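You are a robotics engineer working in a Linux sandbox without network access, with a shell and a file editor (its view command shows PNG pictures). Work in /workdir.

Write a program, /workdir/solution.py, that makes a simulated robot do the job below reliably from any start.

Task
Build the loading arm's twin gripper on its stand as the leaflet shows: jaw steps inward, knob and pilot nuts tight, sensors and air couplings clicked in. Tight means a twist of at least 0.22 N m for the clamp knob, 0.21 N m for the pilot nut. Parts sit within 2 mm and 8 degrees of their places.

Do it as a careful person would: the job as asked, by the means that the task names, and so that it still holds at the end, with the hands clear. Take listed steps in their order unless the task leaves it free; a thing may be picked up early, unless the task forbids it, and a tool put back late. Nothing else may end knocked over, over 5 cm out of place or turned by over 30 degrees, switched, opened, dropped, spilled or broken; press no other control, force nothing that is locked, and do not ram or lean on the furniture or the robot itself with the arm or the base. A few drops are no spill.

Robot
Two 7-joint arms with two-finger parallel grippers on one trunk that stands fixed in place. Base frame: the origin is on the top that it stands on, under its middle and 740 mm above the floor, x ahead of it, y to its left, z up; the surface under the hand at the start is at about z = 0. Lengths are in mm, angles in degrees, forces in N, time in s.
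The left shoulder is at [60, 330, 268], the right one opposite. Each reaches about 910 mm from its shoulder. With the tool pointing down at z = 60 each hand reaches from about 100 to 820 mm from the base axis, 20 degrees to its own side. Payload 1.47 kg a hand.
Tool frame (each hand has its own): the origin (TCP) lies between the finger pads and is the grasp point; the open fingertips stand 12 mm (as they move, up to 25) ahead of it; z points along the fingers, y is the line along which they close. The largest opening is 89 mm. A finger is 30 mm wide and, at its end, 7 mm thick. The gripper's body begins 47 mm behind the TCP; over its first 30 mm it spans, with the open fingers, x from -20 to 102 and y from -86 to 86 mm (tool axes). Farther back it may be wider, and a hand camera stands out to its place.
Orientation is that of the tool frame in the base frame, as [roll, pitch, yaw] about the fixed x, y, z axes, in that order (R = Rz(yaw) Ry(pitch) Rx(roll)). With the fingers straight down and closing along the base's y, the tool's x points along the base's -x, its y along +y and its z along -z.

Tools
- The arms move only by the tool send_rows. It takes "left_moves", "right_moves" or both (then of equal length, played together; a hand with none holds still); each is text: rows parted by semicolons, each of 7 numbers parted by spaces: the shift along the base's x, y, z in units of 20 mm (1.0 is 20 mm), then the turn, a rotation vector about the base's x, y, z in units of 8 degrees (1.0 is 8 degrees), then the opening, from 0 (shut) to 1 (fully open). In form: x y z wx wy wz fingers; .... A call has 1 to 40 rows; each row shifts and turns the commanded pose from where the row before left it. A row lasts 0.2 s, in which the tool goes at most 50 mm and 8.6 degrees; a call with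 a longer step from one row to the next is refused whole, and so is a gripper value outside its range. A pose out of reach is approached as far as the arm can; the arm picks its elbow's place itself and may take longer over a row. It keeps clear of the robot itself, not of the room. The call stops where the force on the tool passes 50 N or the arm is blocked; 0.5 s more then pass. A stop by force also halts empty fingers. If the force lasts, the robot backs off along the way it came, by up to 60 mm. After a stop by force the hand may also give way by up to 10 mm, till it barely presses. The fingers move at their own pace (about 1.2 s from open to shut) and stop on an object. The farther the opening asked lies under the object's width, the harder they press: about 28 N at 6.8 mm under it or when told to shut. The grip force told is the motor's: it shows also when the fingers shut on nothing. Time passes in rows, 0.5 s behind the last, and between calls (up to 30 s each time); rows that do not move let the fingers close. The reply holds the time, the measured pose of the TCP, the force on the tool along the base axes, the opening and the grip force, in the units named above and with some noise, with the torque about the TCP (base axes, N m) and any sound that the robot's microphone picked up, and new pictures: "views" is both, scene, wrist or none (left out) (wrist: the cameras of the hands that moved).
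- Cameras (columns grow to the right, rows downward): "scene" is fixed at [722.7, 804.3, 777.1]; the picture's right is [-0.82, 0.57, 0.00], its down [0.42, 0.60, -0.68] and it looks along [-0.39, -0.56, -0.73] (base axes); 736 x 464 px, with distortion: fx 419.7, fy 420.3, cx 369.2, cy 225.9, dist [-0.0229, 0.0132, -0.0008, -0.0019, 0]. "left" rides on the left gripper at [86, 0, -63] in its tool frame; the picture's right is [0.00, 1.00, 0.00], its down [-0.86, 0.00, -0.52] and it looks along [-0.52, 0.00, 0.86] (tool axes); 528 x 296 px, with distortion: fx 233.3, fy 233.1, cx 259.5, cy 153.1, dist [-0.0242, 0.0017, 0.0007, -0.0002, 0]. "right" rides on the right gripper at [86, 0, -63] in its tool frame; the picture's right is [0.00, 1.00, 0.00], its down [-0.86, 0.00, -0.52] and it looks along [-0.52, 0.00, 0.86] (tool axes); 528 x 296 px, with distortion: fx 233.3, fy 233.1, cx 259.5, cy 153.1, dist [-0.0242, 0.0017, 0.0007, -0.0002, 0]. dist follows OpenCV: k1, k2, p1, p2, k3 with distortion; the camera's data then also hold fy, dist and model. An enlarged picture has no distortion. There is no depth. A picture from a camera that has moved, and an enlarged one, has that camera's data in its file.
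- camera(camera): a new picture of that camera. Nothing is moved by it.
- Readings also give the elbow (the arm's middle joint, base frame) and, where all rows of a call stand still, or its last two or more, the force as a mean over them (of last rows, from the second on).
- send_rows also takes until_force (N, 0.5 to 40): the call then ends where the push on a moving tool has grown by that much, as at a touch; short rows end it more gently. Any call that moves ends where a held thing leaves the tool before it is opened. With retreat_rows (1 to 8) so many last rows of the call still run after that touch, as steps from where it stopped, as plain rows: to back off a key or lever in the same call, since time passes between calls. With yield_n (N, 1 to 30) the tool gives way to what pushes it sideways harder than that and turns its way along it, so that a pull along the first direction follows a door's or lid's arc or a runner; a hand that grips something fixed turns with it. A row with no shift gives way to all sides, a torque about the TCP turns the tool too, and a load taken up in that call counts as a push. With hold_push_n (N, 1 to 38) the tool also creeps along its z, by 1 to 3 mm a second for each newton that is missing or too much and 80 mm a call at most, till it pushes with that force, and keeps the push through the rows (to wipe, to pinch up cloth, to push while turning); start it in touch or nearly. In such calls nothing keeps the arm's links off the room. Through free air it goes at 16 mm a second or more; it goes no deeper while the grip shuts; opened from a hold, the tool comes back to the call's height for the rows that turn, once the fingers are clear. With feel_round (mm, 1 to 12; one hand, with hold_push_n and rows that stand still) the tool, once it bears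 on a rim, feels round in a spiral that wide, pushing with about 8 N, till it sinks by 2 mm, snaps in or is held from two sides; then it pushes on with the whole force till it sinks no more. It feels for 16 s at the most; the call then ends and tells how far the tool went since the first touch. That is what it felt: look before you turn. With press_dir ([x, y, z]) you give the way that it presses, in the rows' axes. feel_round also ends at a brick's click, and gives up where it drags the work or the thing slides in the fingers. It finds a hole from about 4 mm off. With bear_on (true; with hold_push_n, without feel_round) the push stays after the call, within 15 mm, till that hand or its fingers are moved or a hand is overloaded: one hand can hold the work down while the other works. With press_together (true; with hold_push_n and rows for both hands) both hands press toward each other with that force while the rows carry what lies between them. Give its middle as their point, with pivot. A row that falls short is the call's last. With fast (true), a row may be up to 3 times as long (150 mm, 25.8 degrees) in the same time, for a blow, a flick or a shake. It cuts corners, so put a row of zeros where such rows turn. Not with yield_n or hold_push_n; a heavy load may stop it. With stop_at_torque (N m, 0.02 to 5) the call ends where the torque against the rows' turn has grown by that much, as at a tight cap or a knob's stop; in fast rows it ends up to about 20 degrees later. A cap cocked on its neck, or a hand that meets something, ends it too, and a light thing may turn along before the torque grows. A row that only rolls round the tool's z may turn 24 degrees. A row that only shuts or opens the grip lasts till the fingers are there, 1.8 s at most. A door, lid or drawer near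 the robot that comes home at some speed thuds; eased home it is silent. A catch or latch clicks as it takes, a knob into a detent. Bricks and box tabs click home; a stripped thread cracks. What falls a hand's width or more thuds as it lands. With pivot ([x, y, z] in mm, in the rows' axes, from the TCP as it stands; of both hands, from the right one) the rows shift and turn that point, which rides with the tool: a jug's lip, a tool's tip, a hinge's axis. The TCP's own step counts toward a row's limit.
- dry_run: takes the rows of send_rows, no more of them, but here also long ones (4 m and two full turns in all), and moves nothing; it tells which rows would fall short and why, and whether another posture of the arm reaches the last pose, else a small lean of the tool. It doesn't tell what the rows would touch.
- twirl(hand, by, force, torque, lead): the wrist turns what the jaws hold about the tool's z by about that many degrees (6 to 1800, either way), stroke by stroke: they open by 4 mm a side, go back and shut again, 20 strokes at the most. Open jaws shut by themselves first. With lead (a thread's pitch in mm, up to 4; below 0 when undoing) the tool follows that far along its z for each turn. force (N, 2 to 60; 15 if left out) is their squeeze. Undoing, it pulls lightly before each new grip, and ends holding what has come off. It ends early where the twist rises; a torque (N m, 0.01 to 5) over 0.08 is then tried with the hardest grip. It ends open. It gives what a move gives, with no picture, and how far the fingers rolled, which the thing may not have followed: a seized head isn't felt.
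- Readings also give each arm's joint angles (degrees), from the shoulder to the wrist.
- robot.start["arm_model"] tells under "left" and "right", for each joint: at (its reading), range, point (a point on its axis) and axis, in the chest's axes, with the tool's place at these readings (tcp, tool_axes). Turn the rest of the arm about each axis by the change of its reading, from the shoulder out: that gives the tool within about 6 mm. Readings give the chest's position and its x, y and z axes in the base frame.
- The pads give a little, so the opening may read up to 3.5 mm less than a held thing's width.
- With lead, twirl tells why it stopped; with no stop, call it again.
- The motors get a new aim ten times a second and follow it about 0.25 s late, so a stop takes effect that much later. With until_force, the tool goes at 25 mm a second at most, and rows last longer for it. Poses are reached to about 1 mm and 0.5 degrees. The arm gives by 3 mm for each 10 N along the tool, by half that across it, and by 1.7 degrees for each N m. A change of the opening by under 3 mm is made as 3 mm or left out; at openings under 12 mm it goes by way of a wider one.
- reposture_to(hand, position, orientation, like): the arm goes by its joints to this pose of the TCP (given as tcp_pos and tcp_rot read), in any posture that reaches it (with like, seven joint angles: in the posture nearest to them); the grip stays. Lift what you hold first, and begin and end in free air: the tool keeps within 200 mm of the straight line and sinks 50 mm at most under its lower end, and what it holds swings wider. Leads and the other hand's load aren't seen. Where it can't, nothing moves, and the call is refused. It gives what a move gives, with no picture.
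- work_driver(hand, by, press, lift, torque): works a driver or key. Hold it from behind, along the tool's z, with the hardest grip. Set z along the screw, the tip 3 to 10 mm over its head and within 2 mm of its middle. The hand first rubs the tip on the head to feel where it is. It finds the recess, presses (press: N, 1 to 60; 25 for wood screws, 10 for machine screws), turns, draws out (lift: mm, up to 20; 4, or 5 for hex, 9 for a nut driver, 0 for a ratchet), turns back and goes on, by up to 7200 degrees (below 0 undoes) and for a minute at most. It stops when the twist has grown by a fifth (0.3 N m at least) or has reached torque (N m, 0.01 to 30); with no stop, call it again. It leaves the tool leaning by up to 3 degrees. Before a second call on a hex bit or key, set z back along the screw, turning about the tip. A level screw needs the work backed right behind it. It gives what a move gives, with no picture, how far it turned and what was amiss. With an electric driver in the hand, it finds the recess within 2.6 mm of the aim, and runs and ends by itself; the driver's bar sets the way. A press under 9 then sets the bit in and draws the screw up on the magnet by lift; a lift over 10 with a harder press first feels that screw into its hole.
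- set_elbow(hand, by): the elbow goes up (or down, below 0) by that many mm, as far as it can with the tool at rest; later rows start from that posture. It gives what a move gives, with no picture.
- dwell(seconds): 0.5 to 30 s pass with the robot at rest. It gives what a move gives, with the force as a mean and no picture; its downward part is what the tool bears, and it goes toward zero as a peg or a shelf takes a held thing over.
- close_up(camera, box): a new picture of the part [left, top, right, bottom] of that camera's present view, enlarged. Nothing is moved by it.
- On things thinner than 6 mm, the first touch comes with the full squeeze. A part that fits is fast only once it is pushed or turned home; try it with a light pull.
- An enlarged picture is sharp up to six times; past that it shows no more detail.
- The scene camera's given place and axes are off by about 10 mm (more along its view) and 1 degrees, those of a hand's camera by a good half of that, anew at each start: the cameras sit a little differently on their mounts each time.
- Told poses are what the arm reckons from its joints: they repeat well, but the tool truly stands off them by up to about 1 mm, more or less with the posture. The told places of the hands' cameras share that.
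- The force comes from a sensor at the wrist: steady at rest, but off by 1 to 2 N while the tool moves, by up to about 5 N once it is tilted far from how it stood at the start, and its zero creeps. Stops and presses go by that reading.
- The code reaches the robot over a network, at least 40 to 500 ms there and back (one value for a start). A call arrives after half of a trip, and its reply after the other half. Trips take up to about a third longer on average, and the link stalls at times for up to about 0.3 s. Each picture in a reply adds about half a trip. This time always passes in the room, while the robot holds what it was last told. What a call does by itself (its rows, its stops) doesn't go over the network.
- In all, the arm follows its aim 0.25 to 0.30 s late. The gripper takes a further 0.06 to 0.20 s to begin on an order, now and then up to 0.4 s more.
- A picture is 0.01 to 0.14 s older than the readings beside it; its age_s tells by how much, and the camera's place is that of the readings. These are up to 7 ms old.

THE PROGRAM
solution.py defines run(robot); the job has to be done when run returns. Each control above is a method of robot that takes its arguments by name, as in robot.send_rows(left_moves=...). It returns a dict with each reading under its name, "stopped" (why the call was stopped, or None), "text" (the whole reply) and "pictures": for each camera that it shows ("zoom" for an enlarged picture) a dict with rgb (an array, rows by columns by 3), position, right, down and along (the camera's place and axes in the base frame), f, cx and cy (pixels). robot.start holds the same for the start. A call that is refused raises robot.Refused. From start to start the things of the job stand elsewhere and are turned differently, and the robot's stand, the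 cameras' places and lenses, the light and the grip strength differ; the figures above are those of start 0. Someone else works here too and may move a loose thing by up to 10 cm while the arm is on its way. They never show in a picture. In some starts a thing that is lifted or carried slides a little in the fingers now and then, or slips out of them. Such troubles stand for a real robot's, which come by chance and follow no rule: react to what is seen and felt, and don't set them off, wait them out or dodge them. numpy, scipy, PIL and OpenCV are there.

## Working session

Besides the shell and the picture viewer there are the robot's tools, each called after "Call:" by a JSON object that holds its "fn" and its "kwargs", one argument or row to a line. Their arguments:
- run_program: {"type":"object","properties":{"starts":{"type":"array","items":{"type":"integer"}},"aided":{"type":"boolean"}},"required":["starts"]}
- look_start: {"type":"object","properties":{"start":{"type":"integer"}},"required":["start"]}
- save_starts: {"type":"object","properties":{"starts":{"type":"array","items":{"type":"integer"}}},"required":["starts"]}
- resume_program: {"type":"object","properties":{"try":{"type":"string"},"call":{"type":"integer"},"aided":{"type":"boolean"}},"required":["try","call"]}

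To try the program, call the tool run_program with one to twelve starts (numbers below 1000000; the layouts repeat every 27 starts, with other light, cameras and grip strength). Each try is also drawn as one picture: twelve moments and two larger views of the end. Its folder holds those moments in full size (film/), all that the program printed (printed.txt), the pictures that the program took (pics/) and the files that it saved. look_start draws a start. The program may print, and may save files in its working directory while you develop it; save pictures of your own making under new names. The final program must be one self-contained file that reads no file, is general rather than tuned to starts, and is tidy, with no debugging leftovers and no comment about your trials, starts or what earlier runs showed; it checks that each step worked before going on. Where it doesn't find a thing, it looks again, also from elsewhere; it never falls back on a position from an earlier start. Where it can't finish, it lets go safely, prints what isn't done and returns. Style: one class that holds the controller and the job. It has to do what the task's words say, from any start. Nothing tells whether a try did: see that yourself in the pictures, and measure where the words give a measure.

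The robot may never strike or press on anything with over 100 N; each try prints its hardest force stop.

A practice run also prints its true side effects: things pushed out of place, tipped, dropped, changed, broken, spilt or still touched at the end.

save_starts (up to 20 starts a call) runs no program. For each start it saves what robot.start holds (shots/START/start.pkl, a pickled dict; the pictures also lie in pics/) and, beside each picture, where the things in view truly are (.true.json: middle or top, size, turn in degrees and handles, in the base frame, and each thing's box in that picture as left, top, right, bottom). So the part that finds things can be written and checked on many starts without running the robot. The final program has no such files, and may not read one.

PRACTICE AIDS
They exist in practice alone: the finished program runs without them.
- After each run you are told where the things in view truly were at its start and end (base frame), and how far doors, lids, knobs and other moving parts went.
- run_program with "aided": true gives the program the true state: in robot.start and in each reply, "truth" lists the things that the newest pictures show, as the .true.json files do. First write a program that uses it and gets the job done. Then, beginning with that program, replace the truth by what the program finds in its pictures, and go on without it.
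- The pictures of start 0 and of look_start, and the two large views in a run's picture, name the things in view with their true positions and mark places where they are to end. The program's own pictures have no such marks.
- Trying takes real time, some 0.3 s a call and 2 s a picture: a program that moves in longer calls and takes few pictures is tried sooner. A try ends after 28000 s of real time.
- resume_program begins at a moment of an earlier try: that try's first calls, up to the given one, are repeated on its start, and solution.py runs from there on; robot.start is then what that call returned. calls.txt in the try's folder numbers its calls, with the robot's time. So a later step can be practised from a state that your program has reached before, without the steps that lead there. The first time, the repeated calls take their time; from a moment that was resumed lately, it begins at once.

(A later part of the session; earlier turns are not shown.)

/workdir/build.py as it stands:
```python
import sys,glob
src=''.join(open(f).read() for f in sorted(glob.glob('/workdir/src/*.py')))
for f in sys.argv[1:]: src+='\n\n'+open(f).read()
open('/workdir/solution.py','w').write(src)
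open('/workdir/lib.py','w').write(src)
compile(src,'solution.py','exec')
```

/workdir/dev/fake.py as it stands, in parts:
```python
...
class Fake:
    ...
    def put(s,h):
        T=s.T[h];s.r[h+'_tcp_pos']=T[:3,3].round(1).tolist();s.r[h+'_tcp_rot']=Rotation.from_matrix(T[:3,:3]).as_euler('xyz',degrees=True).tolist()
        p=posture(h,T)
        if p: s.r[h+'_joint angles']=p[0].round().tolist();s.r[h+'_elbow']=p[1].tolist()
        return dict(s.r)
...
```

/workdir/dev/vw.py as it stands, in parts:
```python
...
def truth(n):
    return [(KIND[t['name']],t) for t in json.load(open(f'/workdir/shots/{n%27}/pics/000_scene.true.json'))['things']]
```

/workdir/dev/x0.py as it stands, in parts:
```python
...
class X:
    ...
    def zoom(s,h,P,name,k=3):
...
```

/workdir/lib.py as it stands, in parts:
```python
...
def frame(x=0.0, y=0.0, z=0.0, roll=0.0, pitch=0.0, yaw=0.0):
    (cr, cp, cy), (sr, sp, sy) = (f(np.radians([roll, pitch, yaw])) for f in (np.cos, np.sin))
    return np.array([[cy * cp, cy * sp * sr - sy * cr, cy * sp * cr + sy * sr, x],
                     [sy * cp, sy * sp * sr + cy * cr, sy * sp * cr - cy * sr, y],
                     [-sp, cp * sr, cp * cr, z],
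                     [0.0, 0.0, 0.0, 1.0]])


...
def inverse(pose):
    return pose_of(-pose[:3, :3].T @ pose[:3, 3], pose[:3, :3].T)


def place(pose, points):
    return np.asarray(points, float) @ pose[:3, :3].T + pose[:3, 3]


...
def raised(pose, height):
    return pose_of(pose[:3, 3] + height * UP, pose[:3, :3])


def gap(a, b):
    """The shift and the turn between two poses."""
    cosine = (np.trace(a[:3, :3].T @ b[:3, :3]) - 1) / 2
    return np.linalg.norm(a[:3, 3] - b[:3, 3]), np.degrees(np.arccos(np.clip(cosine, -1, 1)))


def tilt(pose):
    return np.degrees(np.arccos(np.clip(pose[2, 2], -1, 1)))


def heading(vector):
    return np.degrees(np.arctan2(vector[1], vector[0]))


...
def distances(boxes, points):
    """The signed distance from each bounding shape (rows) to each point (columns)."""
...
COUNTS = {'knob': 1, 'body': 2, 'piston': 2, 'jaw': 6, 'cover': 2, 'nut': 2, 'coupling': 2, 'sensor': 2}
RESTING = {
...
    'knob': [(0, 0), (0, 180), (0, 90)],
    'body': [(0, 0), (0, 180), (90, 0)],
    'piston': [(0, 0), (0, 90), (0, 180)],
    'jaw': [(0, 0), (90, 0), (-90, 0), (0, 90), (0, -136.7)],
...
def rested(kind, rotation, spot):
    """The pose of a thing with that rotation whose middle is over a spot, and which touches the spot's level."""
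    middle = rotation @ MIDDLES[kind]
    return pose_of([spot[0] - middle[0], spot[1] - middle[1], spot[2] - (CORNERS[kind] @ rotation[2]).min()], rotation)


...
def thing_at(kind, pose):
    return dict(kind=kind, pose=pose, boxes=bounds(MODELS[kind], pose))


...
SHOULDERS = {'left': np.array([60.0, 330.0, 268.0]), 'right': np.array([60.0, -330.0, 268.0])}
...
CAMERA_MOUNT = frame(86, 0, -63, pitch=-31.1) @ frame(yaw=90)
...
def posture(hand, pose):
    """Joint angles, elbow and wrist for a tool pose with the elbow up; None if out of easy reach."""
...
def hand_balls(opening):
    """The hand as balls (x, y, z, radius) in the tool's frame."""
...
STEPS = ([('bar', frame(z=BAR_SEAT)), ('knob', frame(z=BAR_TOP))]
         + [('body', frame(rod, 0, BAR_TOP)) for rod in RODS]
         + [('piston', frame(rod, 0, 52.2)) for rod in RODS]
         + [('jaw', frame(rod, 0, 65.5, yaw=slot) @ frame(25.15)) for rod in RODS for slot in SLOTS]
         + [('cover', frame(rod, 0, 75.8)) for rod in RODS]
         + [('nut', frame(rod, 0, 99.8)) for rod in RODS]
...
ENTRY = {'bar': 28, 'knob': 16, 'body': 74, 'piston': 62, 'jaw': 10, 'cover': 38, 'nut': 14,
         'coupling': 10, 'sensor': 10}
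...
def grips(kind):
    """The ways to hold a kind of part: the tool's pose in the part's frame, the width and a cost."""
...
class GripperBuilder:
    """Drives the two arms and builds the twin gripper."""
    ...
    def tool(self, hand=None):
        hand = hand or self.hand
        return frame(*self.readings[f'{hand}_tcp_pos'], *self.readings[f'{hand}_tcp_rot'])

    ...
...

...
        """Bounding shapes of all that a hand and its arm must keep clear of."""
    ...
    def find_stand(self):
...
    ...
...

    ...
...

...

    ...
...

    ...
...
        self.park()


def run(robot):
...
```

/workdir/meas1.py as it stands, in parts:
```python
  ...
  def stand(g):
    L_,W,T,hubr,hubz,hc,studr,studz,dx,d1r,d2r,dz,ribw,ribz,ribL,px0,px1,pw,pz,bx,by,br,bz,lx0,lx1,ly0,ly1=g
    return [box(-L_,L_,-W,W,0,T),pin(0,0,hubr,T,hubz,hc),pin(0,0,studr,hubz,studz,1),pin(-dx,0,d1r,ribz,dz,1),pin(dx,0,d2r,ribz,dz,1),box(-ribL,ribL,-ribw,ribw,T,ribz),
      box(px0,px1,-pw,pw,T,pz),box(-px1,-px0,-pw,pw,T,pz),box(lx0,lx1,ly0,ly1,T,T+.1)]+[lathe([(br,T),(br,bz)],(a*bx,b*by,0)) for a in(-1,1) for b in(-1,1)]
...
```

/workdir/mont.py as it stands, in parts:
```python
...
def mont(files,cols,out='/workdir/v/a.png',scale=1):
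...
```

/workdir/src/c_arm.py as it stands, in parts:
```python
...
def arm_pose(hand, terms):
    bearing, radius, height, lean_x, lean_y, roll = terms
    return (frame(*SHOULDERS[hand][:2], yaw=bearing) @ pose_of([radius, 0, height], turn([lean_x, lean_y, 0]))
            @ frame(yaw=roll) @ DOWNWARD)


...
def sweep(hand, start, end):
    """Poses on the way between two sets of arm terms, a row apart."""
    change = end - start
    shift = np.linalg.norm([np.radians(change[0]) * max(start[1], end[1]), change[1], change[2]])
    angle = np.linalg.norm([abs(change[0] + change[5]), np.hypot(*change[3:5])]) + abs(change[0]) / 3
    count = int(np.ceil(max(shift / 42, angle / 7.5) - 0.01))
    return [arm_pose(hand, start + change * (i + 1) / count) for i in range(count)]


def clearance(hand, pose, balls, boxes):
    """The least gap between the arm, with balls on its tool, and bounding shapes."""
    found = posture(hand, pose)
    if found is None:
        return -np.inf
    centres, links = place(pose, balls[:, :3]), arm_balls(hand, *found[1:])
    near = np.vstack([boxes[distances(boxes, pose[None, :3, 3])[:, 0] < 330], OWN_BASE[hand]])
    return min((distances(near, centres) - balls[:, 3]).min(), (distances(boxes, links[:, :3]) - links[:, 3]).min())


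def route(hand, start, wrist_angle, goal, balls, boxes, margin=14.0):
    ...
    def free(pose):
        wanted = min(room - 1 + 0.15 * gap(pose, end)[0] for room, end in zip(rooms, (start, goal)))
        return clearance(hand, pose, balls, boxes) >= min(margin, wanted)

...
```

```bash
        return MODELS['stand'] + [dict(solid, pose=seat @ solid['pose'])
                                  for kind, seat in self.built for solid in MODELS[kind]]

    def fixtures(self):
        """Bounding shapes of the robot's trunk, the leaflet, the wall and the stand with all on it."""
        return np.vstack([bounds(TRUNK, frame()), *OWN_BASE.values(), bounds(SURROUNDINGS, self.bench),
                          bounds(self.assembly(), self.stand)])

    def obstacles(self, hand, but=None):
        """Bounding shapes of all that a hand and its arm must keep clear of."""
        idle = other(hand)
        tool, elbow = self.tool(idle), np.array(self.readings[f'{idle}_elbow'])
        if idle == self.hand and self.mounts:
            tool = self.resting_poses(idle)[0]
            elbow = posture(idle, tool)[1]
        balls = np.array([(0, 0, -40, 90), (80, 0, -80, 45), (0, 0, -140, 70), (0, 0, -230, 65)], float)
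        balls[:, :3] = place(tool, balls[:, :3])
        found = posture(idle, tool)
        balls = np.vstack([balls, arm_balls(idle, elbow, found[2] if found else balls[-1, :3])])
        arm = [post(r, z - r, z + r, 'white', x, y) for x, y, z, r in balls]
        return np.vstack([bounds(TRUNK + arm, frame()), OWN_BASE[idle], bounds(SURROUNDINGS, self.bench),
                          bounds(self.assembly(), self.stand)]
                         + [thing['boxes'] for thing in self.things if thing is not but])

    def travel(self, goals, opening=None):
        """Takes the hand by a free way to the first of the goals that it can get to; tells whether it did."""
        hand = self.hand
        bar_known = self.built or self.known('bar') or self.held
        unseen = bounds([block(-2000, 2000, -2000, 2000, -50, 47 if bar_known else 110, 'white')], frame())
        boxes = np.vstack([self.obstacles(hand), unseen])
        balls = np.vstack([hand_balls(round(width)) for width in (self.width(), opening or self.width())])
        if self.held:
            points = place(self.held['pose'], part_points(self.held['kind']))
            balls = np.vstack([balls, np.c_[points, np.zeros(len(points))]])
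        for goal in goals:
            poses = route(hand, self.aim[hand], self.joints()[6], goal, balls, boxes)
            if poses:
                self.arrivals[hand] = 0
                arrived = self.follow(poses, opening)
                self.lift_elbow()
                if arrived:
                    return True
        return False

    def lift_elbow(self):
        """Brings the elbow back over the arm, where the arm's model expects it."""
        if abs(self.joints()[2]) > 12:
            self.call('set_elbow', hand=self.hand, by=250)
            self.reset_aim()

    def unwind(self):
        """Turns the hand's camera away from its own arm, which leaves the wrist free both ways."""
        terms = arm_terms(self.hand, self.tool(), 0)
        goal = arm_pose(self.hand, [terms[0], np.clip(terms[1], 260, 520), max(terms[2], 340), 0, 0, 0])
        angles = Rotation.from_matrix(goal[:3, :3]).as_euler('xyz', degrees=True)
        self.call('reposture_to', hand=self.hand, position=goal[:3, 3].tolist(), orientation=angles.tolist(),
                  like=posture(self.hand, goal)[0].tolist())
        self.reset_aim()

    def resting_poses(self, hand):
        """Poses that fold an arm up high; first those away from the other arm, the stand and the wall."""
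        def merit(pose):
            wall = min(420 - place(inverse(self.bench) @ pose, [100, 0, 0])[1], 100)
            return 4 * wall + gap(pose, self.bench)[0] + np.linalg.norm(pose[:3, 3] - SHOULDERS[other(hand)])

        return sorted((arm_pose(hand, [bearing, 240, 540, 0, 0, 0]) for bearing in range(-90, 91, 15)),
                      key=merit, reverse=True)

    def park(self):
        if not self.travel(self.resting_poses(self.hand)):
            raise Setback(f'the {self.hand} arm finds no way to rest')

    def use(self, hand):
        """Gets the other arm out of the way and a hand ready to work."""
        if hand != self.hand:
            self.park()
            self.hand = hand
        if hand not in self.mounts:
            self.calibrate()

    # ------------------------------------------------------------ looking

    def look(self, point=None, zoom=1.0, middle=None):
        """An enlarged picture from the hand's camera, about a point or a pixel."""
        wide, mount = self.start_pictures[self.hand], self.mounts.get(self.hand, CAMERA_MOUNT)
        size = np.array(wide['rgb'].shape[1::-1], float)
        if point is not None:
            local = place(inverse(self.tool() @ mount), point)
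            middle = [wide['cx'], wide['cy']] + wide['f'] * local[:2] / max(local[2], 1)
        corner = np.clip((size / 2 if middle is None else middle) - size / zoom / 2, 0, size - size / zoom)
        box = np.r_[corner, corner + size / zoom].tolist()
        picture = self.call('close_up', camera=self.hand, box=box)['pictures']['zoom']
        tool, opening = self.tool(), self.width()
        fingers = bounds(finger_solids(opening) + knuckle_solids(opening), tool)
        return dict(view_of(picture, tool @ mount, fingers), tool=tool, opening=opening)

    def find_stand(self):
        """Finds the stand roughly in the scene's picture; the leaflet stands on its far side."""
        picture = self.start_pictures['scene']
        for _ in range(3):
            view = with_evidence(view_of(picture, camera_pose(picture), NOTHING), np.zeros(3))
            self.bench, score = rough_pose([view], 'stand', 'green')
            if score > 0.35:
                self.stand = self.bench
                self.main, self.side = sorted(HANDS, key=lambda hand: place(inverse(self.bench), SHOULDERS[hand])[1])
                return
            picture = self.call('camera', camera='scene')['pictures']['scene']
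        raise Setback('the stand is not in sight')

    def calibrate(self):
        """Measures the camera's place on the hand, and the stand's, from views of the fingers and the stand."""
        outward = heading(self.stand[:3, 3] - SHOULDERS[self.hand])
        fingers, sights = [], []
        for along, yaw, lean in ((0, 0, 15), (-60, -70, 0), (60, -135, -10), (60, 70, 25), (-60, 135, 5)):
            point = place(self.stand, [along, 0, 20])
            if self.travel([vantage(point, outward + yaw * less, lean + more, distance) for less, more, distance
                            in ((1, 0, 230), (1, -lean, 240), (0.8, -lean, 260), (0.5, 20, 260))], FULL_OPENING):
                fingers.append(self.look(zoom=1.7, middle=(260, 235)))
                sights.append(self.look())
        if not sights:
            raise Setback(f'the {self.hand} hand cannot get over the stand')
        mount = pose_of(np.median([rough_mount(view)[:3, 3] for view in fingers], axis=0), CAMERA_MOUNT[:3, :3])
        views = [with_evidence(dict(view, pose=view['tool'] @ mount), self.stand[:3, 3]) for view in sights]
        stand = big_thing(views, 'stand', lies_about('stand', self.stand), 45)
        if not stand:
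            raise Setback('the stand does not look as expected')
        mount, stand, share = calibrated(mount, fingers, sights, stand['pose'])
        if share < 0.3:
            raise Setback(f'the {self.hand} camera cannot be measured')
        self.mounts[self.hand] = mount
        if self.hand == self.main:
            self.stand = stand
            self.bench = min((stand, stand @ frame(yaw=180)), key=lambda pose: gap(pose, self.bench)[1])

    def on_bench(self, points):
        along, across, _ = place(inverse(self.bench), points).T
        return (along > -600) & (along < 720) & (across > -330) & (across < 440)

    def bench_points(self, spacing):
        """Points all over the free part of the bench."""
        points = place(self.bench, list(itertools.product(
            np.arange(-560, 681, spacing), np.arange(-300, 401, spacing), [10])))
        return points[(distances(self.fixtures(), points).min(0) > 15) & (points[:, 0] > -60)]

    def known(self, kind):
        return [thing for thing in self.things if thing['kind'] == kind]

    def forget(self, things):
        self.things = [thing for thing in self.things if not any(thing is gone for gone in things)]

    def blockers(self):
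        return np.vstack([self.fixtures()] + [thing['boxes'] for thing in self.things if thing['kind'] in BIG_THINGS])

    def take_in_big_things(self, views):
        for kind, colour in BIG_THINGS.items():
            if not self.known(kind) and not (kind == 'bar' and self.built):
                for pose in rough_poses(views, kind, colour, self.blockers()):
                    thing = big_thing(views, kind, lies_about(kind, pose), 18, self.blockers())
                    if thing:
                        self.things.append(thing)
                        break

    def take_in(self, view):
        """Brings the list of loose parts up to date with a view, where it shows them as well as any before."""
        boxes, eye = self.blockers(), view['pose'][:3, 3]
        loose = [thing for thing in self.things if thing['kind'] in COUNTS]
        stale = [thing for thing in loose if shown_share(view, thing['kind'], thing['pose'], boxes) > 0.8
                 and np.linalg.norm(thing['pose'][:3, 3] - eye) < max(250, 1.1 * thing['range'])]
        self.forget(stale)
        kept = [thing for thing in self.things if thing['kind'] in COUNTS]
        self.things += [thing for thing in parts_in(view, boxes, kept, self.on_bench) if thing['shown'] > 0.75]
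        for old in stale:
            if not overlaps(old, np.vstack([NOTHING] + [thing['boxes'] for thing in self.things])):
                again = examined(view, old['kind'], slid(view, old['kind'], old['pose'], 5, True)[1], boxes)
                if convincing(again):
                    self.things.append(again)

    def search(self, points, farthest=560, stops=9):
        """Looks over points of the bench from as few poses as will show them, and takes in what it sees."""
        hand, boxes = self.hand, self.obstacles(self.hand)
        ring = ((260, 280, 0, 0), (260, 280, 25, 0), (400, 280, 18, 0), (520, 260, 18, 0), (620, 260, 30, 0),
                (700, 280, 45, 0), (300, 260, 10, 90), (300, 260, 10, -90))
        poses = [arm_pose(hand, [bearing + self.random.uniform(-8, 8), radius, height, 0, -lean, roll])
                 for bearing in range(-140, 141, 20) for radius, height, lean, roll in ring]
        poses += [vantage(point, heading(point - SHOULDERS[hand]) + self.random.uniform(-130, 130),
                          self.random.uniform(-5, 20), self.random.uniform(0.6, 0.8) * farthest)
                  for point in self.random.choice(points, 60)]
        poses = [pose for pose in poses if clearance(hand, pose, hand_balls(FULL_OPENING), boxes) > 25]
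        covers = np.array([in_sight(pose, points, farthest, boxes) for pose in poses]).reshape(-1, len(points))
        views = []
        while len(views) < 2 * stops and len(poses) and covers.sum(1).max() > len(points) / 120:
            best = np.argmax(covers.sum(1) / [1200 + gap(pose, self.aim[hand])[0] for pose in poses])
            if self.travel([poses[best]], FULL_OPENING):
                covers &= ~covers[best]
                for corner in ((0, 0), (1000, 0)):
                    view = self.look(zoom=1.5, middle=corner)
                    views.append(with_evidence(view, on_plane(view, np.array(view['image'].shape[1::-1]) / 2, 0), boxes))
            covers[best] = False
        self.take_in_big_things(views)
        for view in views:
            self.take_in(view)

    def search_round(self, point, radius=150):
        points = self.bench_points(25)
        points = points[np.hypot(*(points - point)[:, :2].T) < radius]
        if len(points):
            self.search(points, 400, 3)

    def inspect(self, thing):
        """Looks closely at a thing and its neighbours; returns it as it lies now, or None if it has gone."""
        kind, middle = thing['kind'], place(thing['pose'], MIDDLES[thing['kind']])
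        view = with_evidence(self.look(middle, 1.0 if kind == 'bar' else 1.9), middle, self.blockers())
        if kind == 'bar':
            self.forget([thing])
            self.things += filter(None, [big_thing([view], kind, [thing['pose']], 25, self.fixtures())])
        else:
            self.take_in(view)
        near = [found for found in self.known(kind) if found is not thing
                and np.linalg.norm(place(found['pose'], MIDDLES[kind]) - middle) < 12]
        if not near:
            self.forget([thing])
            self.lost.append(middle)
        return near[0] if near else None

    # ------------------------------------------------------------ planning

    def bias(self, hand):
        """A cost for a stance far from where the hand is, or close to one that has failed."""
        def cost(tool):
            shift, angle = gap(raised(tool, STANDOFF), self.aim[hand])
            failures = sum(np.less(gap(tool, failed), (15, 20)).all() for failed in self.shunned)
            return min(shift, 60) / 10 + shift / 100 + min(angle, 30) / 10 + 25 * failures
        return cost

    def takes(self, hand, thing):
        return stances(hand, thing['kind'], thing['pose'], self.obstacles(hand, thing), STANDOFF, bias=self.bias(hand))

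    def seatings(self, kind, seat):
        return stances(self.main, kind, self.stand @ seat, self.obstacles(self.main), ENTRY[kind] + HOVER,
                       SEAT_LEAN.get(kind, 1))

    def free_spots(self, hand, kind):
        """Clear places on the bench that both this hand and the main hand reach well, the best first."""
        points = self.bench_points(30)
        along, across, _ = place(inverse(self.bench), points).T
        room = distances(np.vstack([self.fixtures(), self.obstacles(hand)]), points).min(0)
        room -= np.abs(CORNERS[kind] - MIDDLES[kind]).max()
        away = {h: np.hypot(*(points - SHOULDERS[h])[:, :2].T) for h in HANDS}
        merit = np.minimum(room, 80) - np.abs(away[self.main] - 420) / 8 - np.maximum(away[hand] - 500, 0) / 4
        merit[(room < 20) | (across < -220) | (np.abs(along) > 480)] = -np.inf
        spots = []
        while len(spots) < 5 and merit.max() > -np.inf:
            spots.append(points[merit.argmax()] * [1, 1, 0])
            merit[np.linalg.norm(points - spots[-1], axis=1) < 70] = -np.inf
        return spots

    def plan_move(self, hand, thing, takes, seatings=None):
        """A plan to lay a thing down in the clear, as near to its usual way as a hand can turn it; or None."""
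        kind, boxes, spots = thing['kind'], self.obstacles(hand, thing), self.free_spots(hand, thing['kind'])
        main_boxes = self.obstacles(self.main, thing)
        for roll, pitch in RESTING.get(kind, [(0, 0)]):
            plans = []
            for spot, yaw in itertools.product(spots, range(0, int(min(period(kind, roll, pitch), 360)), 30)):
                goal = rested(kind, frame(0, 0, 0, roll, pitch, yaw)[:3, :3], spot)
                plan = cheapest(kind, takes, stances(hand, kind, goal, boxes, STANDOFF))
                onward = dict(cost=0)
                if plan and seatings and lies_as_usual(kind, goal):
                    onward = cheapest(kind, stances(self.main, kind, goal, main_boxes, STANDOFF), seatings)
                if plan and onward:
                    plans.append(dict(plan, hand=hand, thing=thing, goal=goal, cost=plan['cost'] + onward['cost']))
                if len(plans) > 8:
                    break
            if plans:
                return min(plans, key=lambda plan: plan['cost'])
        return None

    def plan_for(self, kind, seat):
        """The best plan to take a part to its seat or, failing that, to a better place; or None."""
        seatings, things = self.seatings(kind, seat), self.known(kind)
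        takes = [self.takes(self.main, thing) for thing in things]
        plans = [dict(plan, hand=self.main, thing=thing, goal=None) for thing, take in zip(things, takes)
                 for plan in [cheapest(kind, take, seatings)] if plan]
        for hand in (self.hand, other(self.hand)):
            for thing in things:
                if min([np.inf] + [plan['cost'] - 45 * (plan['goal'] is not None) for plan in plans]) > 90:
                    plan = self.plan_move(hand, thing, self.takes(hand, thing), seatings)
                    plans += [dict(plan, cost=plan['cost'] + 20)] if plan else []
        return min(plans, key=lambda plan: plan['cost'], default=None)

    def plan_room(self, kind):
        """A plan to move a neighbour away from a part that cannot be taken; or None."""
        for thing in self.known(kind):
            for near in self.things:
                if near is not thing and near['kind'] in COUNTS and gap(near['pose'], thing['pose'])[0] < 75:
                    for hand in (self.hand, other(self.hand)):
                        plan = self.plan_move(hand, near, self.takes(hand, near))
                        if plan:
                            return plan
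        return None

    # ------------------------------------------------------------ handling

    def fetch(self, kind, seat):
        """Gets a part into the main hand, held so that it can go to its seat; returns the stances there."""
        seen, searches = None, 0
        for _ in range(30):
            while self.lost:
                self.search_round(self.lost.pop())
            plan = self.plan_for(kind, seat) or self.plan_room(kind)
            if not plan:
                if searches == 4:
                    break
                self.use((self.main, self.side)[searches % 2])
                self.search(self.bench_points(40), (560, 480)[searches > 1])
                searches += 1
                continue
            self.use(plan['hand'])
            over = raised(plan['take']['tool'], STANDOFF)
            if plan['thing'] is not seen or np.greater(gap(over, self.tool()), (15, 25)).any():
                if self.travel([over], FULL_OPENING):
                    seen = self.inspect(plan['thing'])
                else:
                    self.shunned.append(plan['take']['tool'])
                continue
            self.grasp(plan)
            if plan['goal'] is None:
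                return plan['puts']
            self.put_down(plan['puts'])
        raise Setback(f'no {kind} can be got')

    def grasp(self, plan):
        """Comes down round a part, shuts the fingers on it and lifts it."""
        thing, tool = plan['thing'], plan['take']['tool']
        kind, grip = thing['kind'], grips(thing['kind'])[plan['grip']]
        self.shunned.append(tool)
        over = raised(tool, STANDOFF - 8)
        self.follow(line(self.aim[self.hand], over) + [over] * 4, plan['take']['opening'])
        self.go(tool, 5, until_force=7)
        if gap(self.tool(), tool)[0] > 2.5:
            raise Setback(f'the fingers do not get round the {kind}')
        self.set_fingers(0)
        if not grip['width'] - 4 < self.width() < grip['width'] + 2.5:
            raise Setback(f'the {kind} is not between the pads as planned')
        self.shunned.pop()
        self.forget([thing])
        missed = place(inverse(self.tool()), tool[:3, 3]) * [1, 0, 1]
        self.held = dict(kind=kind, grip=plan['grip'], width=self.width(), origin=thing['pose'],
                         pose=frame(*missed) @ inverse(grip['pose']))
        self.rise(STANDOFF + 6)

    def let_go(self, opening, height):
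        self.held = None
        self.set_fingers(opening)
        self.rise(height)

    def put_down(self, puts):
        """Sets the held part on the bench, by the first of some stances that can be got to."""
        for put in puts[:4]:
            if self.travel([raised(put['tool'], STANDOFF + 6)]):
                self.go(raised(put['tool'], 14), 5, until_force=9)
                self.go(raised(put['tool'], -2), 1.2, until_force=4)
                thing = thing_at(self.held['kind'], self.tool() @ self.held['pose'])
                self.things.append(dict(thing, range=np.inf))
                self.let_go(put['opening'], STANDOFF)
                return
        raise Setback(f'the {self.held["kind"]} cannot be set down')

    def see_held(self, view):
        """Measures how the held part sits in the fingers."""
        kind, pivot = self.held['kind'], frame(z=fingertip(self.width()) - 6)

        def shifted(change):
            return pivot @ nudged(frame(), change) @ inverse(pivot) @ self.held['pose']

        sight = view, MODELS[kind], view['fingers'], lambda change: (view['tool'] @ shifted(change), view['pose'])
        spread = [0.5, 0.2, 0.3, 0.05, 0.3, 2 if kind == 'body' else 0.05]
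        change, shares = fit_edges([sight], spread, [2.5, 2, 1.5, 1, 1, 0.7])
        self.held['pose'] = shifted(change)
        return change, shares[0]

    def see_stand(self, view, blockers=NOTHING):
        """The stand's pose as one view shows it, free of the arm's error there."""
        stand, share = fit_pose([view], self.assembly(), self.stand, [1.5, 1.5, 0.7, 0, 0, 0.15],
                                [2.5, 2, 1.5, 1, 1, 0.7], blockers)
        return stand if share > 0.2 and gap(stand, self.stand)[0] < 3 else self.stand

    def line_up(self, seat, puts):
        """Brings the held part over its seat; returns the stance in which it will be seated."""
        kind = self.held['kind']
        for put in puts[:4]:
            if self.travel([raised(put['tool'], ENTRY[kind] + HOVER)]):
                break
        else:
            raise Setback(f'the {kind} cannot be brought over its seat')
        part = self.tool() @ self.held['pose']
        spin = min(spins(kind), key=lambda spin: gap(self.stand @ seat @ spin, part)[1])
        view = self.look((part[:3, 3] + self.stand[:3] @ seat[:, 3]) / 2, 1.0 if kind == 'bar' else 1.4)
        self.see_held(view)
        stand = self.see_stand(view, bounds(MODELS[kind], view['tool'] @ self.held['pose']))
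        return dict(put, tool=stand @ seat @ spin @ inverse(self.held['pose']))

    def short_of(self, tool):
        return self.tool()[2, 3] - tool[2, 3]

    def press(self, force, rows=3, **options):
        self.follow([self.aim[self.hand]] * rows, hold_push_n=force, press_dir=[0, 0, -1], **options)

    def slide_home(self, kind, tool):
        """Lowers the held part onto its seat, feeling for the way where it catches."""
        self.go(raised(tool, -3.5), 2.5, until_force=12)
        for twist in (0, 0, 1.5, -3, 4.5, -6):
            if self.short_of(tool) < 2.5:
                return
            if twist and len(spins(kind)) <= 3:
                self.go(nudged(self.aim[self.hand], np.array([0, 0, 2, 0, 0, twist / (4 if kind == 'bar' else 1)])))
            else:
                self.press(12, feel_round=3)
            self.go(raised(self.aim[self.hand], -3.5 - self.short_of(tool)), 2.5, until_force=14)
        if self.short_of(tool) > 2.5:
            raise Setback(f'the {kind} does not go home')

    def screw_home(self, kind, tool):
        """Sets the held part on its thread and turns it till it is tight."""
        self.go(raised(tool, ENTRY[kind] - 5), 1.5, until_force=5)
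        if self.short_of(tool) > ENTRY[kind] + 2.5:
            raise Setback(f'the {kind} does not meet its thread')
        self.held = None
        for _ in range(4):
            reply = self.call('twirl', hand=self.hand, by=1800, force=20, torque=TWIST, lead=LEAD)
            self.reset_aim()
            self.opening[self.hand] = self.width()
            if reply['stopped'] or self.short_of(tool) < 1:
                return

    def click_home(self, kind, tool):
        """Pushes the held plug into its socket till it clicks."""
        self.go(raised(tool, -2), 1.5, until_force=10)
        if self.short_of(tool) > 7:
            self.press(12, feel_round=3)
        self.press(30, 15)
        if self.short_of(tool) > 2.5:
            raise Setback(f'the {kind} does not go home')

    def check_seated(self, kind, seat):
        """How far a part is seen to be off its seat."""
        view = self.look(place(self.stand @ seat, MIDDLES[kind]), 1.0 if kind == 'bar' else 1.8)
        stand = self.see_stand(view, bounds(MODELS[kind], self.stand @ seat))
        pose, share = fit_pose([view], MODELS[kind], stand @ seat, [0.5, 0.5, 2, 1, 1, 3], [3, 2, 1.5, 1, 1, 0.7],
                               bounds(self.assembly(), stand))
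        return gap(pose, stand @ seat), share

    def recover(self):
        """Backs out after a setback, and lays down what the hand still holds."""
        if not self.held:
            self.set_fingers(max(self.opening[self.hand], self.width() + 8))
        self.rise(max(10, 165 - self.tool()[2, 3]))
        if self.held:
            kind, boxes = self.held['kind'], self.obstacles(self.hand)
            goals = [self.held['origin']] + [pose_of(spot + self.held['origin'][2, 3] * UP, self.held['origin'][:3, :3])
                                             for spot in self.free_spots(self.hand, kind)]
            self.put_down([put for goal in goals
                           for put in stances(self.hand, kind, goal, boxes, STANDOFF)[1](self.held['grip'])[:2]])

    def fit(self, kind, seat):
        """One step of the leaflet."""
        put = self.line_up(seat, self.fetch(kind, seat))
        origin = self.held['origin']
        self.go(raised(put['tool'], ENTRY[kind] + 6), 8)
        home = self.screw_home if kind in SCREWS else self.click_home if kind in PLUGS else self.slide_home
        home(kind, put['tool'])
        self.let_go(max(put['opening'], self.width()), ENTRY[kind] + HOVER + 10)
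        self.check_seated(kind, seat)
        self.built.append((kind, seat))
        if kind == 'bar':
            self.lost.append(origin[:3, 3])

    def prepare(self):
        self.find_stand()
        for self.hand in (self.main, self.side):
            self.unwind()
        self.use(self.main)
        self.search(self.bench_points(40))

    def build(self):
        for kind, seat in STEPS[len(self.built):]:
            for attempt in range(5):
                try:
                    if attempt:
                        self.recover()
                    self.fit(kind, seat)
                    break
                except Setback as setback:
                    print(f'Setback: {setback}.')
            else:
                raise Setback(f'the {kind} could not be fitted')

    def run(self):
        self.prepare()
        self.build()
        self.park()


def run(robot):
    GripperBuilder(robot).run()
E
python3 - <<'E'
s=open('/workdir/src/b_models.py').read()
s=s.replace('''@functools.lru_cache(maxsize=None)
def attitudes(kind):
    """The rotations in which a loose part is sought."""
    rotations = []
    for roll, pitch in RESTING[kind]:
        period = 360 if kind == 'jaw' or (roll + pitch) % 180 else 120 if kind == 'body' else 1
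        rotations += [frame(0, 0, 0, roll, pitch, yaw)[:3, :3] for yaw in range(0, period, 15)]
    return rotations
''','''def period(kind, roll, pitch):
    """The turn on the bench after which a part that lies that way looks the same."""
    return 360 if kind in ('bar', 'jaw') or (roll + pitch) % 180 else 120 if kind == 'body' else 1


@functools.lru_cache(maxsize=None)
def attitudes(kind):
    """The rotations in which a loose part is sought."""
    return [frame(0, 0, 0, *way, yaw)[:3, :3] for way in RESTING[kind] for yaw in range(0, period(kind, *way), 15)]
''')
s=s.replace("RESTING = {\n","RESTING = {\n    'bar': [(0, 0)],\n")
open('/workdir/src/b_models.py','w').write(s)
s=open('/workdir/src/m_controller.py').read()
s=s.replace("RESTING.get(kind, [(0, 0)])","RESTING[kind]").replace("int(min(period(kind, roll, pitch), 360))","period(kind, roll, pitch)")
s=s.replace('''            self.bench, score = rough_pose([view], 'stand', 'green')
            if score > 0.35:
                self.stand = self.bench
''','''            for pose in rough_poses([view], 'stand', 'green')[:1]:
                self.stand = self.bench = pose
''')
open('/workdir/src/m_controller.py','w').write(s)
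s=open('/workdir/src/e_detect.py').read()
s=s.replace('''                scale=view['full']['f'] / np.linalg.norm(pose[:3, 3] - view['pose'][:3, 3]))''','''                range=np.linalg.norm(pose[:3, 3] - view['pose'][:3, 3]))''')
old=s[s.index('def rough_pose('):s.index('def big_thing(')]
new='''def rough_poses(views, kind, colour, boxes=NOTHING):
    """The places where a big thing's footprint covers much of its colour in plan, the best first."""
    cell, solids = 5.0, [solid for solid in MODELS[kind] if solid['colour'] == colour]
    x, y = np.meshgrid(np.arange(-100, 1000, cell), np.arange(-800, 800, cell), indexing='ij')
    plan = np.stack([x, y, np.full(x.shape, solids[0]['high'][2])], -1)
    total, count = np.zeros(x.shape, np.float32), np.zeros(x.shape, np.float32)
    for view in views:
        local = place(inverse(view['pose']), plan)
        spots = np.float32(pixels(view, local))
        hue = cv2.remap(np.float32(view['hues'][colour]), spots[..., 0], spots[..., 1], cv2.INTER_LINEAR)
        shown = in_picture(view, spots) & (local[..., 2] > 20)
        marked = shown & (hue > 0.2)
        shown[marked] = ~hidden_by(np.vstack([boxes, view['fingers']]), plan[marked], view['pose'][:3, 3])
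        total, count = total + hue * shown, count + shown
    steps, yaws = np.arange(-38, 39) * cell, np.arange(-180, 0, 3.0)
    patch = np.stack([*np.meshgrid(steps, steps, indexing='ij'), np.full((77, 77), 3.0)], -1).reshape(-1, 3)
    scores = []
    for yaw in yaws:
        away = distances(bounds(solids, frame(yaw=yaw)), patch).min(0).reshape(77, 77)
        mask = np.float32((away <= 0) - 0.6 * ((away > 4) & (away < 24))) / (away <= 0).sum()
        scores.append(cv2.filter2D(total / np.maximum(count, 1), -1, np.float32(mask), borderType=cv2.BORDER_CONSTANT))
    scores, poses = np.array(scores), []
    while len(poses) < 3 and scores.max() > 0.3:
        k, i, j = np.unravel_index(scores.argmax(), scores.shape)
        poses.append(frame(x[i, j], y[i, j], yaw=yaws[k]))
        scores[:, np.hypot(x - x[i, j], y - y[i, j]) < 120] = 0
    return poses


'''
s=s.replace(old,new)
s=s.replace('''def rough_mount(view):''','''def in_sight(tool, points, farthest, boxes):
    """Which points a hand's camera sees well from a pose: over the fingers, near enough and from above."""
    camera = tool @ CAMERA_MOUNT
    local = place(inverse(camera), points)
    (across, down), ranges = (local[:, :2] / np.maximum(local[:, 2:], 1)).T, np.linalg.norm(local, axis=1)
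    seen = (np.abs(across) < 1.02) & (down > -0.56) & (down < 0.1) & (ranges < min(farthest, camera[2, 3] / 0.6))
    seen[seen] = ~hidden_by(boxes, points[seen], camera[:3, 3])
    return seen


def rough_mount(view):''')
s=s.replace("stand, change[6:]), shares.min()","stand, change[6:]), np.median(shares)").replace("and the least share of edges found","and the share of edges found")
open('/workdir/src/e_detect.py','w').write(s)
E
./py build.py && cat py && cat mont.py
```

```text
#!/bin/bash
cd /workdir; PYTHONPATH=$PYTHONPATH:/workdir/dev OMP_NUM_THREADS=1 OPENBLAS_NUM_THREADS=1 exec python3 "$@"
import sys,cv2,numpy as np
def mont(files,cols,out='/workdir/v/a.png',scale=1):
    ims=[cv2.imread(f) if isinstance(f,str) else f for f in files]
    if scale!=1: ims=[cv2.resize(i,None,fx=scale,fy=scale,interpolation=cv2.INTER_AREA if scale<1 else cv2.INTER_CUBIC) for i in ims]
    H=max(i.shape[0] for i in ims);W=max(i.shape[1] for i in ims)
    rows=(len(ims)+cols-1)//cols
    M=np.zeros((rows*H,cols*W,3),np.uint8)
    for k,i in enumerate(ims):
        if i.ndim==2:i=cv2.cvtColor(i,cv2.COLOR_GRAY2BGR)
        y,x=k//cols*H,k%cols*W
        M[y:y+i.shape[0],x:x+i.shape[1]]=i
        if isinstance(files[k],str): cv2.putText(M,files[k].split('/')[-1][:-4],(x+3,y+14),0,.45,(0,255,255),1)
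    cv2.imwrite(out,M)
if __name__=='__main__': mont(sys.argv[3:],int(sys.argv[1]),scale=float(sys.argv[2]))
```

```bash
cd /workdir && cat > dev/plan_sim.py <<'E'
# kinematic run of the whole job with truth in place of vision
from vw import *
from fake import Fake
import lib,sys,time
class F(Fake):
    def send_rows(s,**k):
        r=Fake.send_rows(s,**k);h=s.b.hand
        if s.r[h+'_width']<1: s.r[h+'_width']=s.w
        s.r['stopped']=None;return dict(s.r)
    def set_elbow(s,hand,by): return s.put(hand)
    def twirl(s,hand,**k): s.T[hand]=raised(s.T[hand],-ENTRY[s.kind]+5);s.r[hand+'_width']=s.w+14;return dict(s.put(hand),stopped='tight')
class B(GripperBuilder):
    def calibrate(s): s.mounts[s.hand]=CAMERA_MOUNT
    def look(s,*a,**k): return dict(tool=s.tool())
    def search(s,p,*a):
        if len(p)>300 and s.built: print('  SEARCH')
    def inspect(s,t): return t
    def see_held(s,v): pass
    def see_stand(s,*a): return s.stand
    def check_seated(s,*a): pass
    def grasp(s,p):
        k=p['thing']['kind'];s.robot.w=grips(k)[p['grip']]['width'];s.robot.kind=k
        lean=180-tilt(p['take']['tool'])
        s.log.append('%s%s%s:%d%s'%(k[:2],'' if p['hand']==s.main else '/S','' if p['goal'] is None else '*',p['cost'],'L%d'%lean if lean>1 else ''))
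        GripperBuilder.grasp(s,p)
    def travel(s,g,o=None):
        r=GripperBuilder.travel(s,g,o)
        if not r: s.log.append('!')
        return r
def world(n):
    r=F(n);b=B(r);r.b=b;b.log=[];b.find_stand();T=truth(n);t=T[0][1]
    yaw=min((-135,-45),key=lambda y:abs(y-heading(b.bench[:,0])))
    S=frame(*t['centre'][:2],yaw=yaw)@frame(0,-140)
    if gap(S,b.bench)[0]>45: S=frame(*b.bench[:2,3],yaw=yaw)
    b.stand=b.bench=S;b.find_stand=lambda:None
    b.things=[thing_at('bar',frame(*t['centre'][:2],12,yaw=t['yaw'])),thing_at('rack',S@frame(300,95.5)),thing_at('rest',S@frame(0,140))]
    for k,t in T[1:]: b.things.append(thing_at(k,rested(k,frame(0,0,0,*RESTING[k][0],t['yaw'])[:3,:3],[*t['centre'][:2],0])))
    rng=np.random.default_rng(n)
    for k,c in COUNTS.items():
        while len(b.known(k))<c:
            p=place(S,[rng.uniform(-450,550),rng.uniform(-270,350),0])
            if p[0]>50 and min(np.linalg.norm(p[:2]-s[:2]) for s in SHOULDERS.values())<760 and distances(np.vstack([b.fixtures()]+[t['boxes'] for t in b.things]),p[None]+[0,0,5]).min()>30:
                b.things.append(thing_at(k,rested(k,frame(0,0,0,*RESTING[k][0],rng.uniform(0,360))[:3,:3],p)))
    return b
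if __name__=='__main__':
  for n in map(int,sys.argv[1:]):
    b=world(n);t0=time.time()
    try: b.run()
    except Setback as e: print('FAIL',e)
    print(n,b.main,'%.0fs cpu %.0fs sim'%(time.time()-t0,b.readings['t']),' '.join(b.log),flush=True)
E
(timeout 550 ./py dev/plan_sim.py 0 2 4 > /tmp/a.txt 2>&1 & timeout 550 ./py dev/plan_sim.py 1 3 5 > /tmp/b.txt 2>&1; wait); cat /tmp/a.txt /tmp/b.txt | cut -c1-400 | head -60
```

```text
Setback: the jaw cannot be brought over its seat.
Setback: the jaw cannot be brought over its seat.
Setback: the jaw cannot be brought over its seat.
Setback: the jaw cannot be brought over its seat.
Setback: the jaw cannot be brought over its seat.
FAIL the jaw could not be fitted
0 left 25s cpu 310s sim ba:15 ! ! ! ! ! kn:2 bo:0 bo:1 pi:13 pi:13 ja:11 ja:13 ! ja:13 ! ja:13 ! ja:13 ! ja:13 !
Traceback (most recent call last):
  File "/workdir/dev/plan_sim.py", line 48, in <module>
    try: b.run()
         ~~~~~^^
  File "/workdir/lib.py", line 1654, in run
    self.build()
    ~~~~~~~~~~^^
  File "/workdir/lib.py", line 1645, in build
    self.fit(kind, seat)
    ~~~~~~~~^^^^^^^^^^^^
  File "/workdir/lib.py", line 1621, in fit
    put = self.line_up(seat, self.fetch(kind, seat))
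                             ~~~~~~~~~~^^^^^^^^^^^^
  File "/workdir/lib.py", line 1475, in fetch
    if self.travel([over], FULL_OPENING):
       ~~~~~~~~~~~^^^^^^^^^^^^^^^^^^^^^^
  File "/workdir/dev/plan_sim.py", line 27, in travel
    r=GripperBuilder.travel(s,g,o)
  File "/workdir/lib.py", line 1195, in travel
    arrived = self.follow(poses, opening)
  File "/workdir/lib.py", line 1123, in follow
    stopped = self.call('send_rows', views='none', **moves, **options)['stopped']
              ~~~~~~~~~^^^^^^^^^^^^^^^^^^^^^^^^^^^^^^^^^^^^^^^^^^^^^^^
  File "/workdir/lib.py", line 1096, in call
    reply = getattr(self.robot, control)(**arguments)
  File "/workdir/dev/plan_sim.py", line 7, in send_rows
    r=Fake.send_rows(s,**k);h=s.b.hand
  File "/workdir/dev/fake.py", line 18, in send_rows
    v=np.array(r.split(),float);assert np.linalg.norm(v[:3])<=2.5 and np.linalg.norm(v[3:6])*8<=8.6,v
                                       ^^^^^^^^^^^^^^^^^^^^^^^^^^^^^^^^^^^^^^^^^^^^^^^^^^^^^^^^^^^^
AssertionError: [-0.83  1.86  0.   -0.46 -1.01  0.1   1.  ]
1 right 82s cpu 819s sim ba:13 kn:0 bo:0 bo*:28L19 bo:0 pi:13 pi:13 ja:13 ja:14 ja:24 ja*:66L40 ja:10 ja*:43L19 ja:11 ! ! ja*:70L30 ja:12 co:12 co*:34L10 co:12 nu:6 ! nu:6 co*:122L6 co:90L63 co*:118L3 co:88L63 se*:102L3 se:80L62 se*:103L3 se:80L62
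Setback: the jaw cannot be brought over its seat.
Setback: the jaw cannot be brought over its seat.
Setback: the jaw cannot be brought over its seat.
Setback: the jaw cannot be brought over its seat.
Setback: the jaw cannot be brought over its seat.
FAIL the jaw could not be fitted
3 right 29s cpu 451s sim ba:24 kn*:30L19 kn:0 bo*:28L19 bo:0 bo*:38L19 bo:0 pi:14 pi:13 ja:10 ja:11 ja:13 ja:12 ja:15 ! ja:15 ! ja:15 ! ja:15 ! ja:15 !
```

```bash
cd /workdir && python3 - <<'E'
s=open('src/c_arm.py').read()
old=s[s.index("    change = end - start\n"):s.index('def clearance(')]
new='''    poses = [arm_pose(hand, start + (end - start) * i / 4) for i in range(5)]
    shift, angle = 4 * np.max([gap(a, b) for a, b in zip(poses, poses[1:])], axis=0)
    count = int(np.ceil(max(shift / 42, (angle + abs(end[0] - start[0]) / 3) / 7.5) - 0.01))
    return [arm_pose(hand, start + (end - start) * (i + 1) / count) for i in range(count)]


'''
s=s.replace(old,new)
s=s.replace("wanted = min(room - 1 + 0.15 * gap(pose, end)[0] for room, end in zip(rooms, (start, goal)))",
"wanted = min(room - 1 + 0.15 * max(gap(pose, end)[0] - 40, 0) for room, end in zip(rooms, (start, goal)))")
open('src/c_arm.py','w').write(s)
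E
./py build.py; (timeout 570 ./py dev/plan_sim.py 0 2 4 6 8 > /tmp/a.txt 2>&1 & timeout 570 ./py dev/plan_sim.py 3 5 7 9 11 > /tmp/b.txt 2>&1; wait); cat /tmp/a.txt /tmp/b.txt | cut -c1-400 | head -60
```

```text
Setback: the jaw cannot be brought over its seat.
Setback: the jaw cannot be brought over its seat.
Setback: the jaw cannot be brought over its seat.
Setback: the jaw cannot be brought over its seat.
Setback: the jaw cannot be brought over its seat.
FAIL the jaw could not be fitted
0 left 30s cpu 310s sim ba:15 kn:0 bo:0 bo:1 pi:13 pi:13 ja:11 ja:13 ! ja:13 ! ja:13 ! ja:13 ! ja:13 !
2 left 99s cpu 702s sim ba:17 kn:0 bo:0 bo:0 pi:13 pi:13 ja:12 ja:13 ja:25 ja:31 ja*:34L10 ja:12 ja*:52L19 ja:11 co:12 co:12 nu:6 nu:6 co:81L63 co*:119L3 co:88L63 se:89L52 se/S*:108L3 se:81L62
Setback: no bar can be got.
Setback: no bar can be got.
Setback: no bar can be got.
Setback: no bar can be got.
Setback: no bar can be got.
FAIL the bar could not be fitted
4 left 21s cpu 47s sim 
  SEARCH
  SEARCH
  SEARCH
  SEARCH
Setback: no sensor can be got.
  SEARCH
  SEARCH
  SEARCH
  SEARCH
Setback: no sensor can be got.
  SEARCH
  SEARCH
  SEARCH
  SEARCH
Setback: no sensor can be got.
  SEARCH
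  SEARCH
  SEARCH
  SEARCH
Setback: no sensor can be got.
  SEARCH
  SEARCH
  SEARCH
  SEARCH
Setback: no sensor can be got.
FAIL the sensor could not be fitted
6 left 129s cpu 678s sim ba:18 kn:1 bo:0 bo:0 pi:14 pi:13 ja:11 ja:13 ja:12 ja:11 ja:12 ja:36 co:12 co*:34L10 co:12 nu:6 nu:6 co*:118L3 co:87L63 co/S*:121L3 co:90L63 se*:127L3 se:80L63
  SEARCH
  SEARCH
  SEARCH
  SEARCH
Setback: no sensor can be got.
  SEARCH
  SEARCH
  SEARCH
  SEARCH
Setback: no sensor can be got.
  SEARCH
  SEARCH
  SEARCH
  SEARCH
Setback: no sensor can be got.
  SEARCH
  SEARCH
  SEARCH
```

```bash
cd /workdir && cat > t.py <<'E'
from plan_sim import *
import lib
orig=lib.route
def rt(hand,start,wa,goal,balls,boxes,margin=14.):
    r=orig(hand,start,wa,goal,balls,boxes,margin)
    if r is None:
        print('route fail',hand,start[:3,3].round(),round(wa),goal[:3,3].round(),posture(hand,goal)[0].round(),[clearance(hand,p,balls,boxes).round(1) for p in(start,goal)])
        for h in (0,10,30,60,100): p=posture(hand,raised(goal,h));print('   ',h,p[0].round() if p else None,clearance(hand,raised(goal,h),balls,boxes))
        raise SystemExit
    return r
lib.route=rt
b=world(0)
try:b.run()
except SystemExit: pass
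b=world(4);b.prepare();t=b.known('bar')[0];print(t['pose'],b.stand,b.main)
tk=b.takes(b.main,t);st=b.seatings('bar',STEPS[0][1])
print(sum(bool(tk[1](i)) for i in np.flatnonzero(np.isfinite(tk[0]))),sum(bool(st[1](i)) for i in np.flatnonzero(np.isfinite(st[0]))))
for i in np.flatnonzero(np.isfinite(st[0])):
    g=grips('bar')[i]
    if g['cost']<7:
        for T in(t['pose'],b.stand@STEPS[0][1]):
            p=posture(b.main,T@g['pose']);print(i,p[0].round() if p else None,clearance(b.main,T@g['pose'],hand_balls(68),b.obstacles(b.main,t)),end=' | ')
        print()
E
./py t.py
```

```text
route fail right [464.  -2. 340.] 0 [  60. -570.  540.] [-90. -29.   0.  89.  -0. 120.   0.] [np.float64(88.4), np.float64(9.0)]
    0 [-90. -29.   0.  89.  -0. 120.   0.] 8.98571465012725
    10 [-90. -27.   0.  86.  -0. 121.   0.] 8.98571465012725
    30 [-90. -24.   0.  79.  -0. 125.   0.] 8.98571465012725
    60 [-90. -18.   0.  67.  -0. 131.   0.] 8.98571465012725
    100 [-90.  -5.   0.  42.  -0. 144.  -0.] 8.98571465012725
route fail right [462. -30. 340.] 0 [  60. -570.  540.] [-90. -29.   0.  89.  -0. 120.   0.] [np.float64(85.7), np.float64(24.5)]
    0 [-90. -29.   0.  89.  -0. 120.   0.] 24.534921161294903
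    10 [-90. -27.   0.  86.  -0. 121.   0.] 24.534921161294903
    30 [-90. -24.   0.  79.  -0. 125.   0.] 24.534921161294903
    60 [-90. -18.   0.  67.  -0. 131.   0.] 24.534921161294903
    100 [-90.  -5.   0.  42.  -0. 144.  -0.] 24.534921161294903
```

```bash
cd /workdir && sed -i 's/return 4 \* wall + gap/return 10 * wall + gap/' src/m_controller.py && ./py build.py && sed -i 's/    if r is None:/    if r is None and goal[2,3]<500:/' t.py && ./py t.py
```

```text
route fail left [ 315. -251.  109.] 66 [415. 310. 138.] [   3.  -15.    0.  148.    0.   47. -102.] [np.float64(21.0), np.float64(5.6)]
    0 [   3.  -15.    0.  148.    0.   47. -102.] 5.622326519224557
    10 [   3.  -16.    0.  147.    0.   49. -102.] 9.506757567973077
    30 [   3.  -18.    0.  145.    0.   52. -102.] 16.690275003340666
    60 [   3.  -20.    0.  142.    0.   58. -102.] 44.739831603909444
    100 [   3.  -23.    0.  137.    0.   65. -102.] 84.2561701101165
[[ -0.69   0.72  -0.   533.  ]
 [ -0.72  -0.69   0.    83.  ]
 [ -0.     0.     1.    12.  ]
 [  0.     0.     0.     1.  ]] [[ -0.71   0.71  -0.   355.  ]
 [ -0.71  -0.71   0.   205.  ]
 [ -0.     0.     1.     0.  ]
 [  0.     0.     0.     1.  ]] left
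0 32
4 [  24.   30.    0.  110.   13.   45. -119.] -7.265179558374598 | 4 [  19.   -4.    0.  155.   16.   35. -130.] 6.937114391419216 | 
5 [  24.   30.    0.  109.   13.   45. -119.] -5.853538660486208 | 5 [  19.   -5.    0.  155.   15.   36. -129.] 9.682098357100877 | 
117 [ 30.  27.   0. 116. -17.  36.  90.] -7.6918194025227535 | 117 [ 26.  -8.   0. 161. -22.  25.  91.] 6.937114391419257 | 
118 [ 30.  27.   0. 116. -17.  36.  90.] -6.299558503664741 | 118 [ 26.  -9.   0. 161. -22.  26.  91.] 9.682098357100871 | 
```

```bash
cd /workdir && cat > t2.py <<'E'
from plan_sim import *
for n in range(20):
    r=F(n);b=B(r);b.find_stand();t=truth(n)[0][1]
    print(n,b.bench[:2,3],round(heading(b.bench[:,0])),place(inverse(b.bench),t['centre']).round(),t['yaw']-round(heading(b.bench[:,0])),t['tilt'],t['foot_top_z'])
E
./py t2.py; ./py -c "
from mont import mont
import glob
mont(['runs/007_start4/pics/000_scene.png']+sorted(glob.glob('runs/007_start4/pics/*zoom.png'))[9:14],3,scale=0.9)"
```

```text
0 [375. 215.] -135 [ 18. 117.  55.] 178.0 0 [12.0, 98.0]
1 [ 380. -185.] -45 [  1. 122.  55.] 0.0 0 [12.0, 98.0]
2 [360. 245.] -135 [-23. 129.  55.] 0.0 0 [12.0, 98.0]
3 [ 340. -275.] -45 [ 16. 164.  55.] 0.0 0 [12.0, 98.0]
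4 [355. 205.] -135 [-40. 212.  50.] 1.0 17 [0.0, 100.0]
5 [365. 260.] -135 [ -8. 136.  55.] 0.0 0 [12.0, 98.0]
6 [350. 280.] -135 [ -5. 161.  55.] 0.0 0 [12.0, 98.0]
7 [ 345. -280.] -45 [  8. 164.  55.] 0.0 0 [12.0, 98.0]
8 [340. 260.] -135 [-45.  97.  50.] 180.0 20 [0.0, 101.0]
9 [355. 210.] -135 [ 14. 178.  55.] 177.0 0 [12.0, 98.0]
10 [375. 215.] -135 [ 17. 147.  55.] 0.0 0 [12.0, 98.0]
11 [335. 195.] -135 [-25. 161.  55.] 0.0 0 [12.0, 98.0]
12 [390. 260.] -135 [ 10. 168.  55.] 0.0 0 [12.0, 98.0]
13 [370. 185.] -135 [ -8. 129.  55.] 0.0 0 [12.0, 98.0]
14 [ 395. -285.] -45 [-30. 132.  55.] 0.0 0 [12.0, 98.0]
15 [ 385. -255.] -45 [ -2. 118.  55.] 0.0 0 [12.0, 98.0]
16 [400. 230.] -135 [ -4. 140.  55.] 0.0 0 [12.0, 98.0]
17 [360. 260.] -135 [-12. 139.  55.] 0.0 0 [12.0, 98.0]
18 [375. 260.] -135 [-52. 100.  55.] -15.0 0 [12.0, 98.0]
19 [315. 190.] -138 [  1. 122.  55.] 3.0 0 [12.0, 98.0]
```

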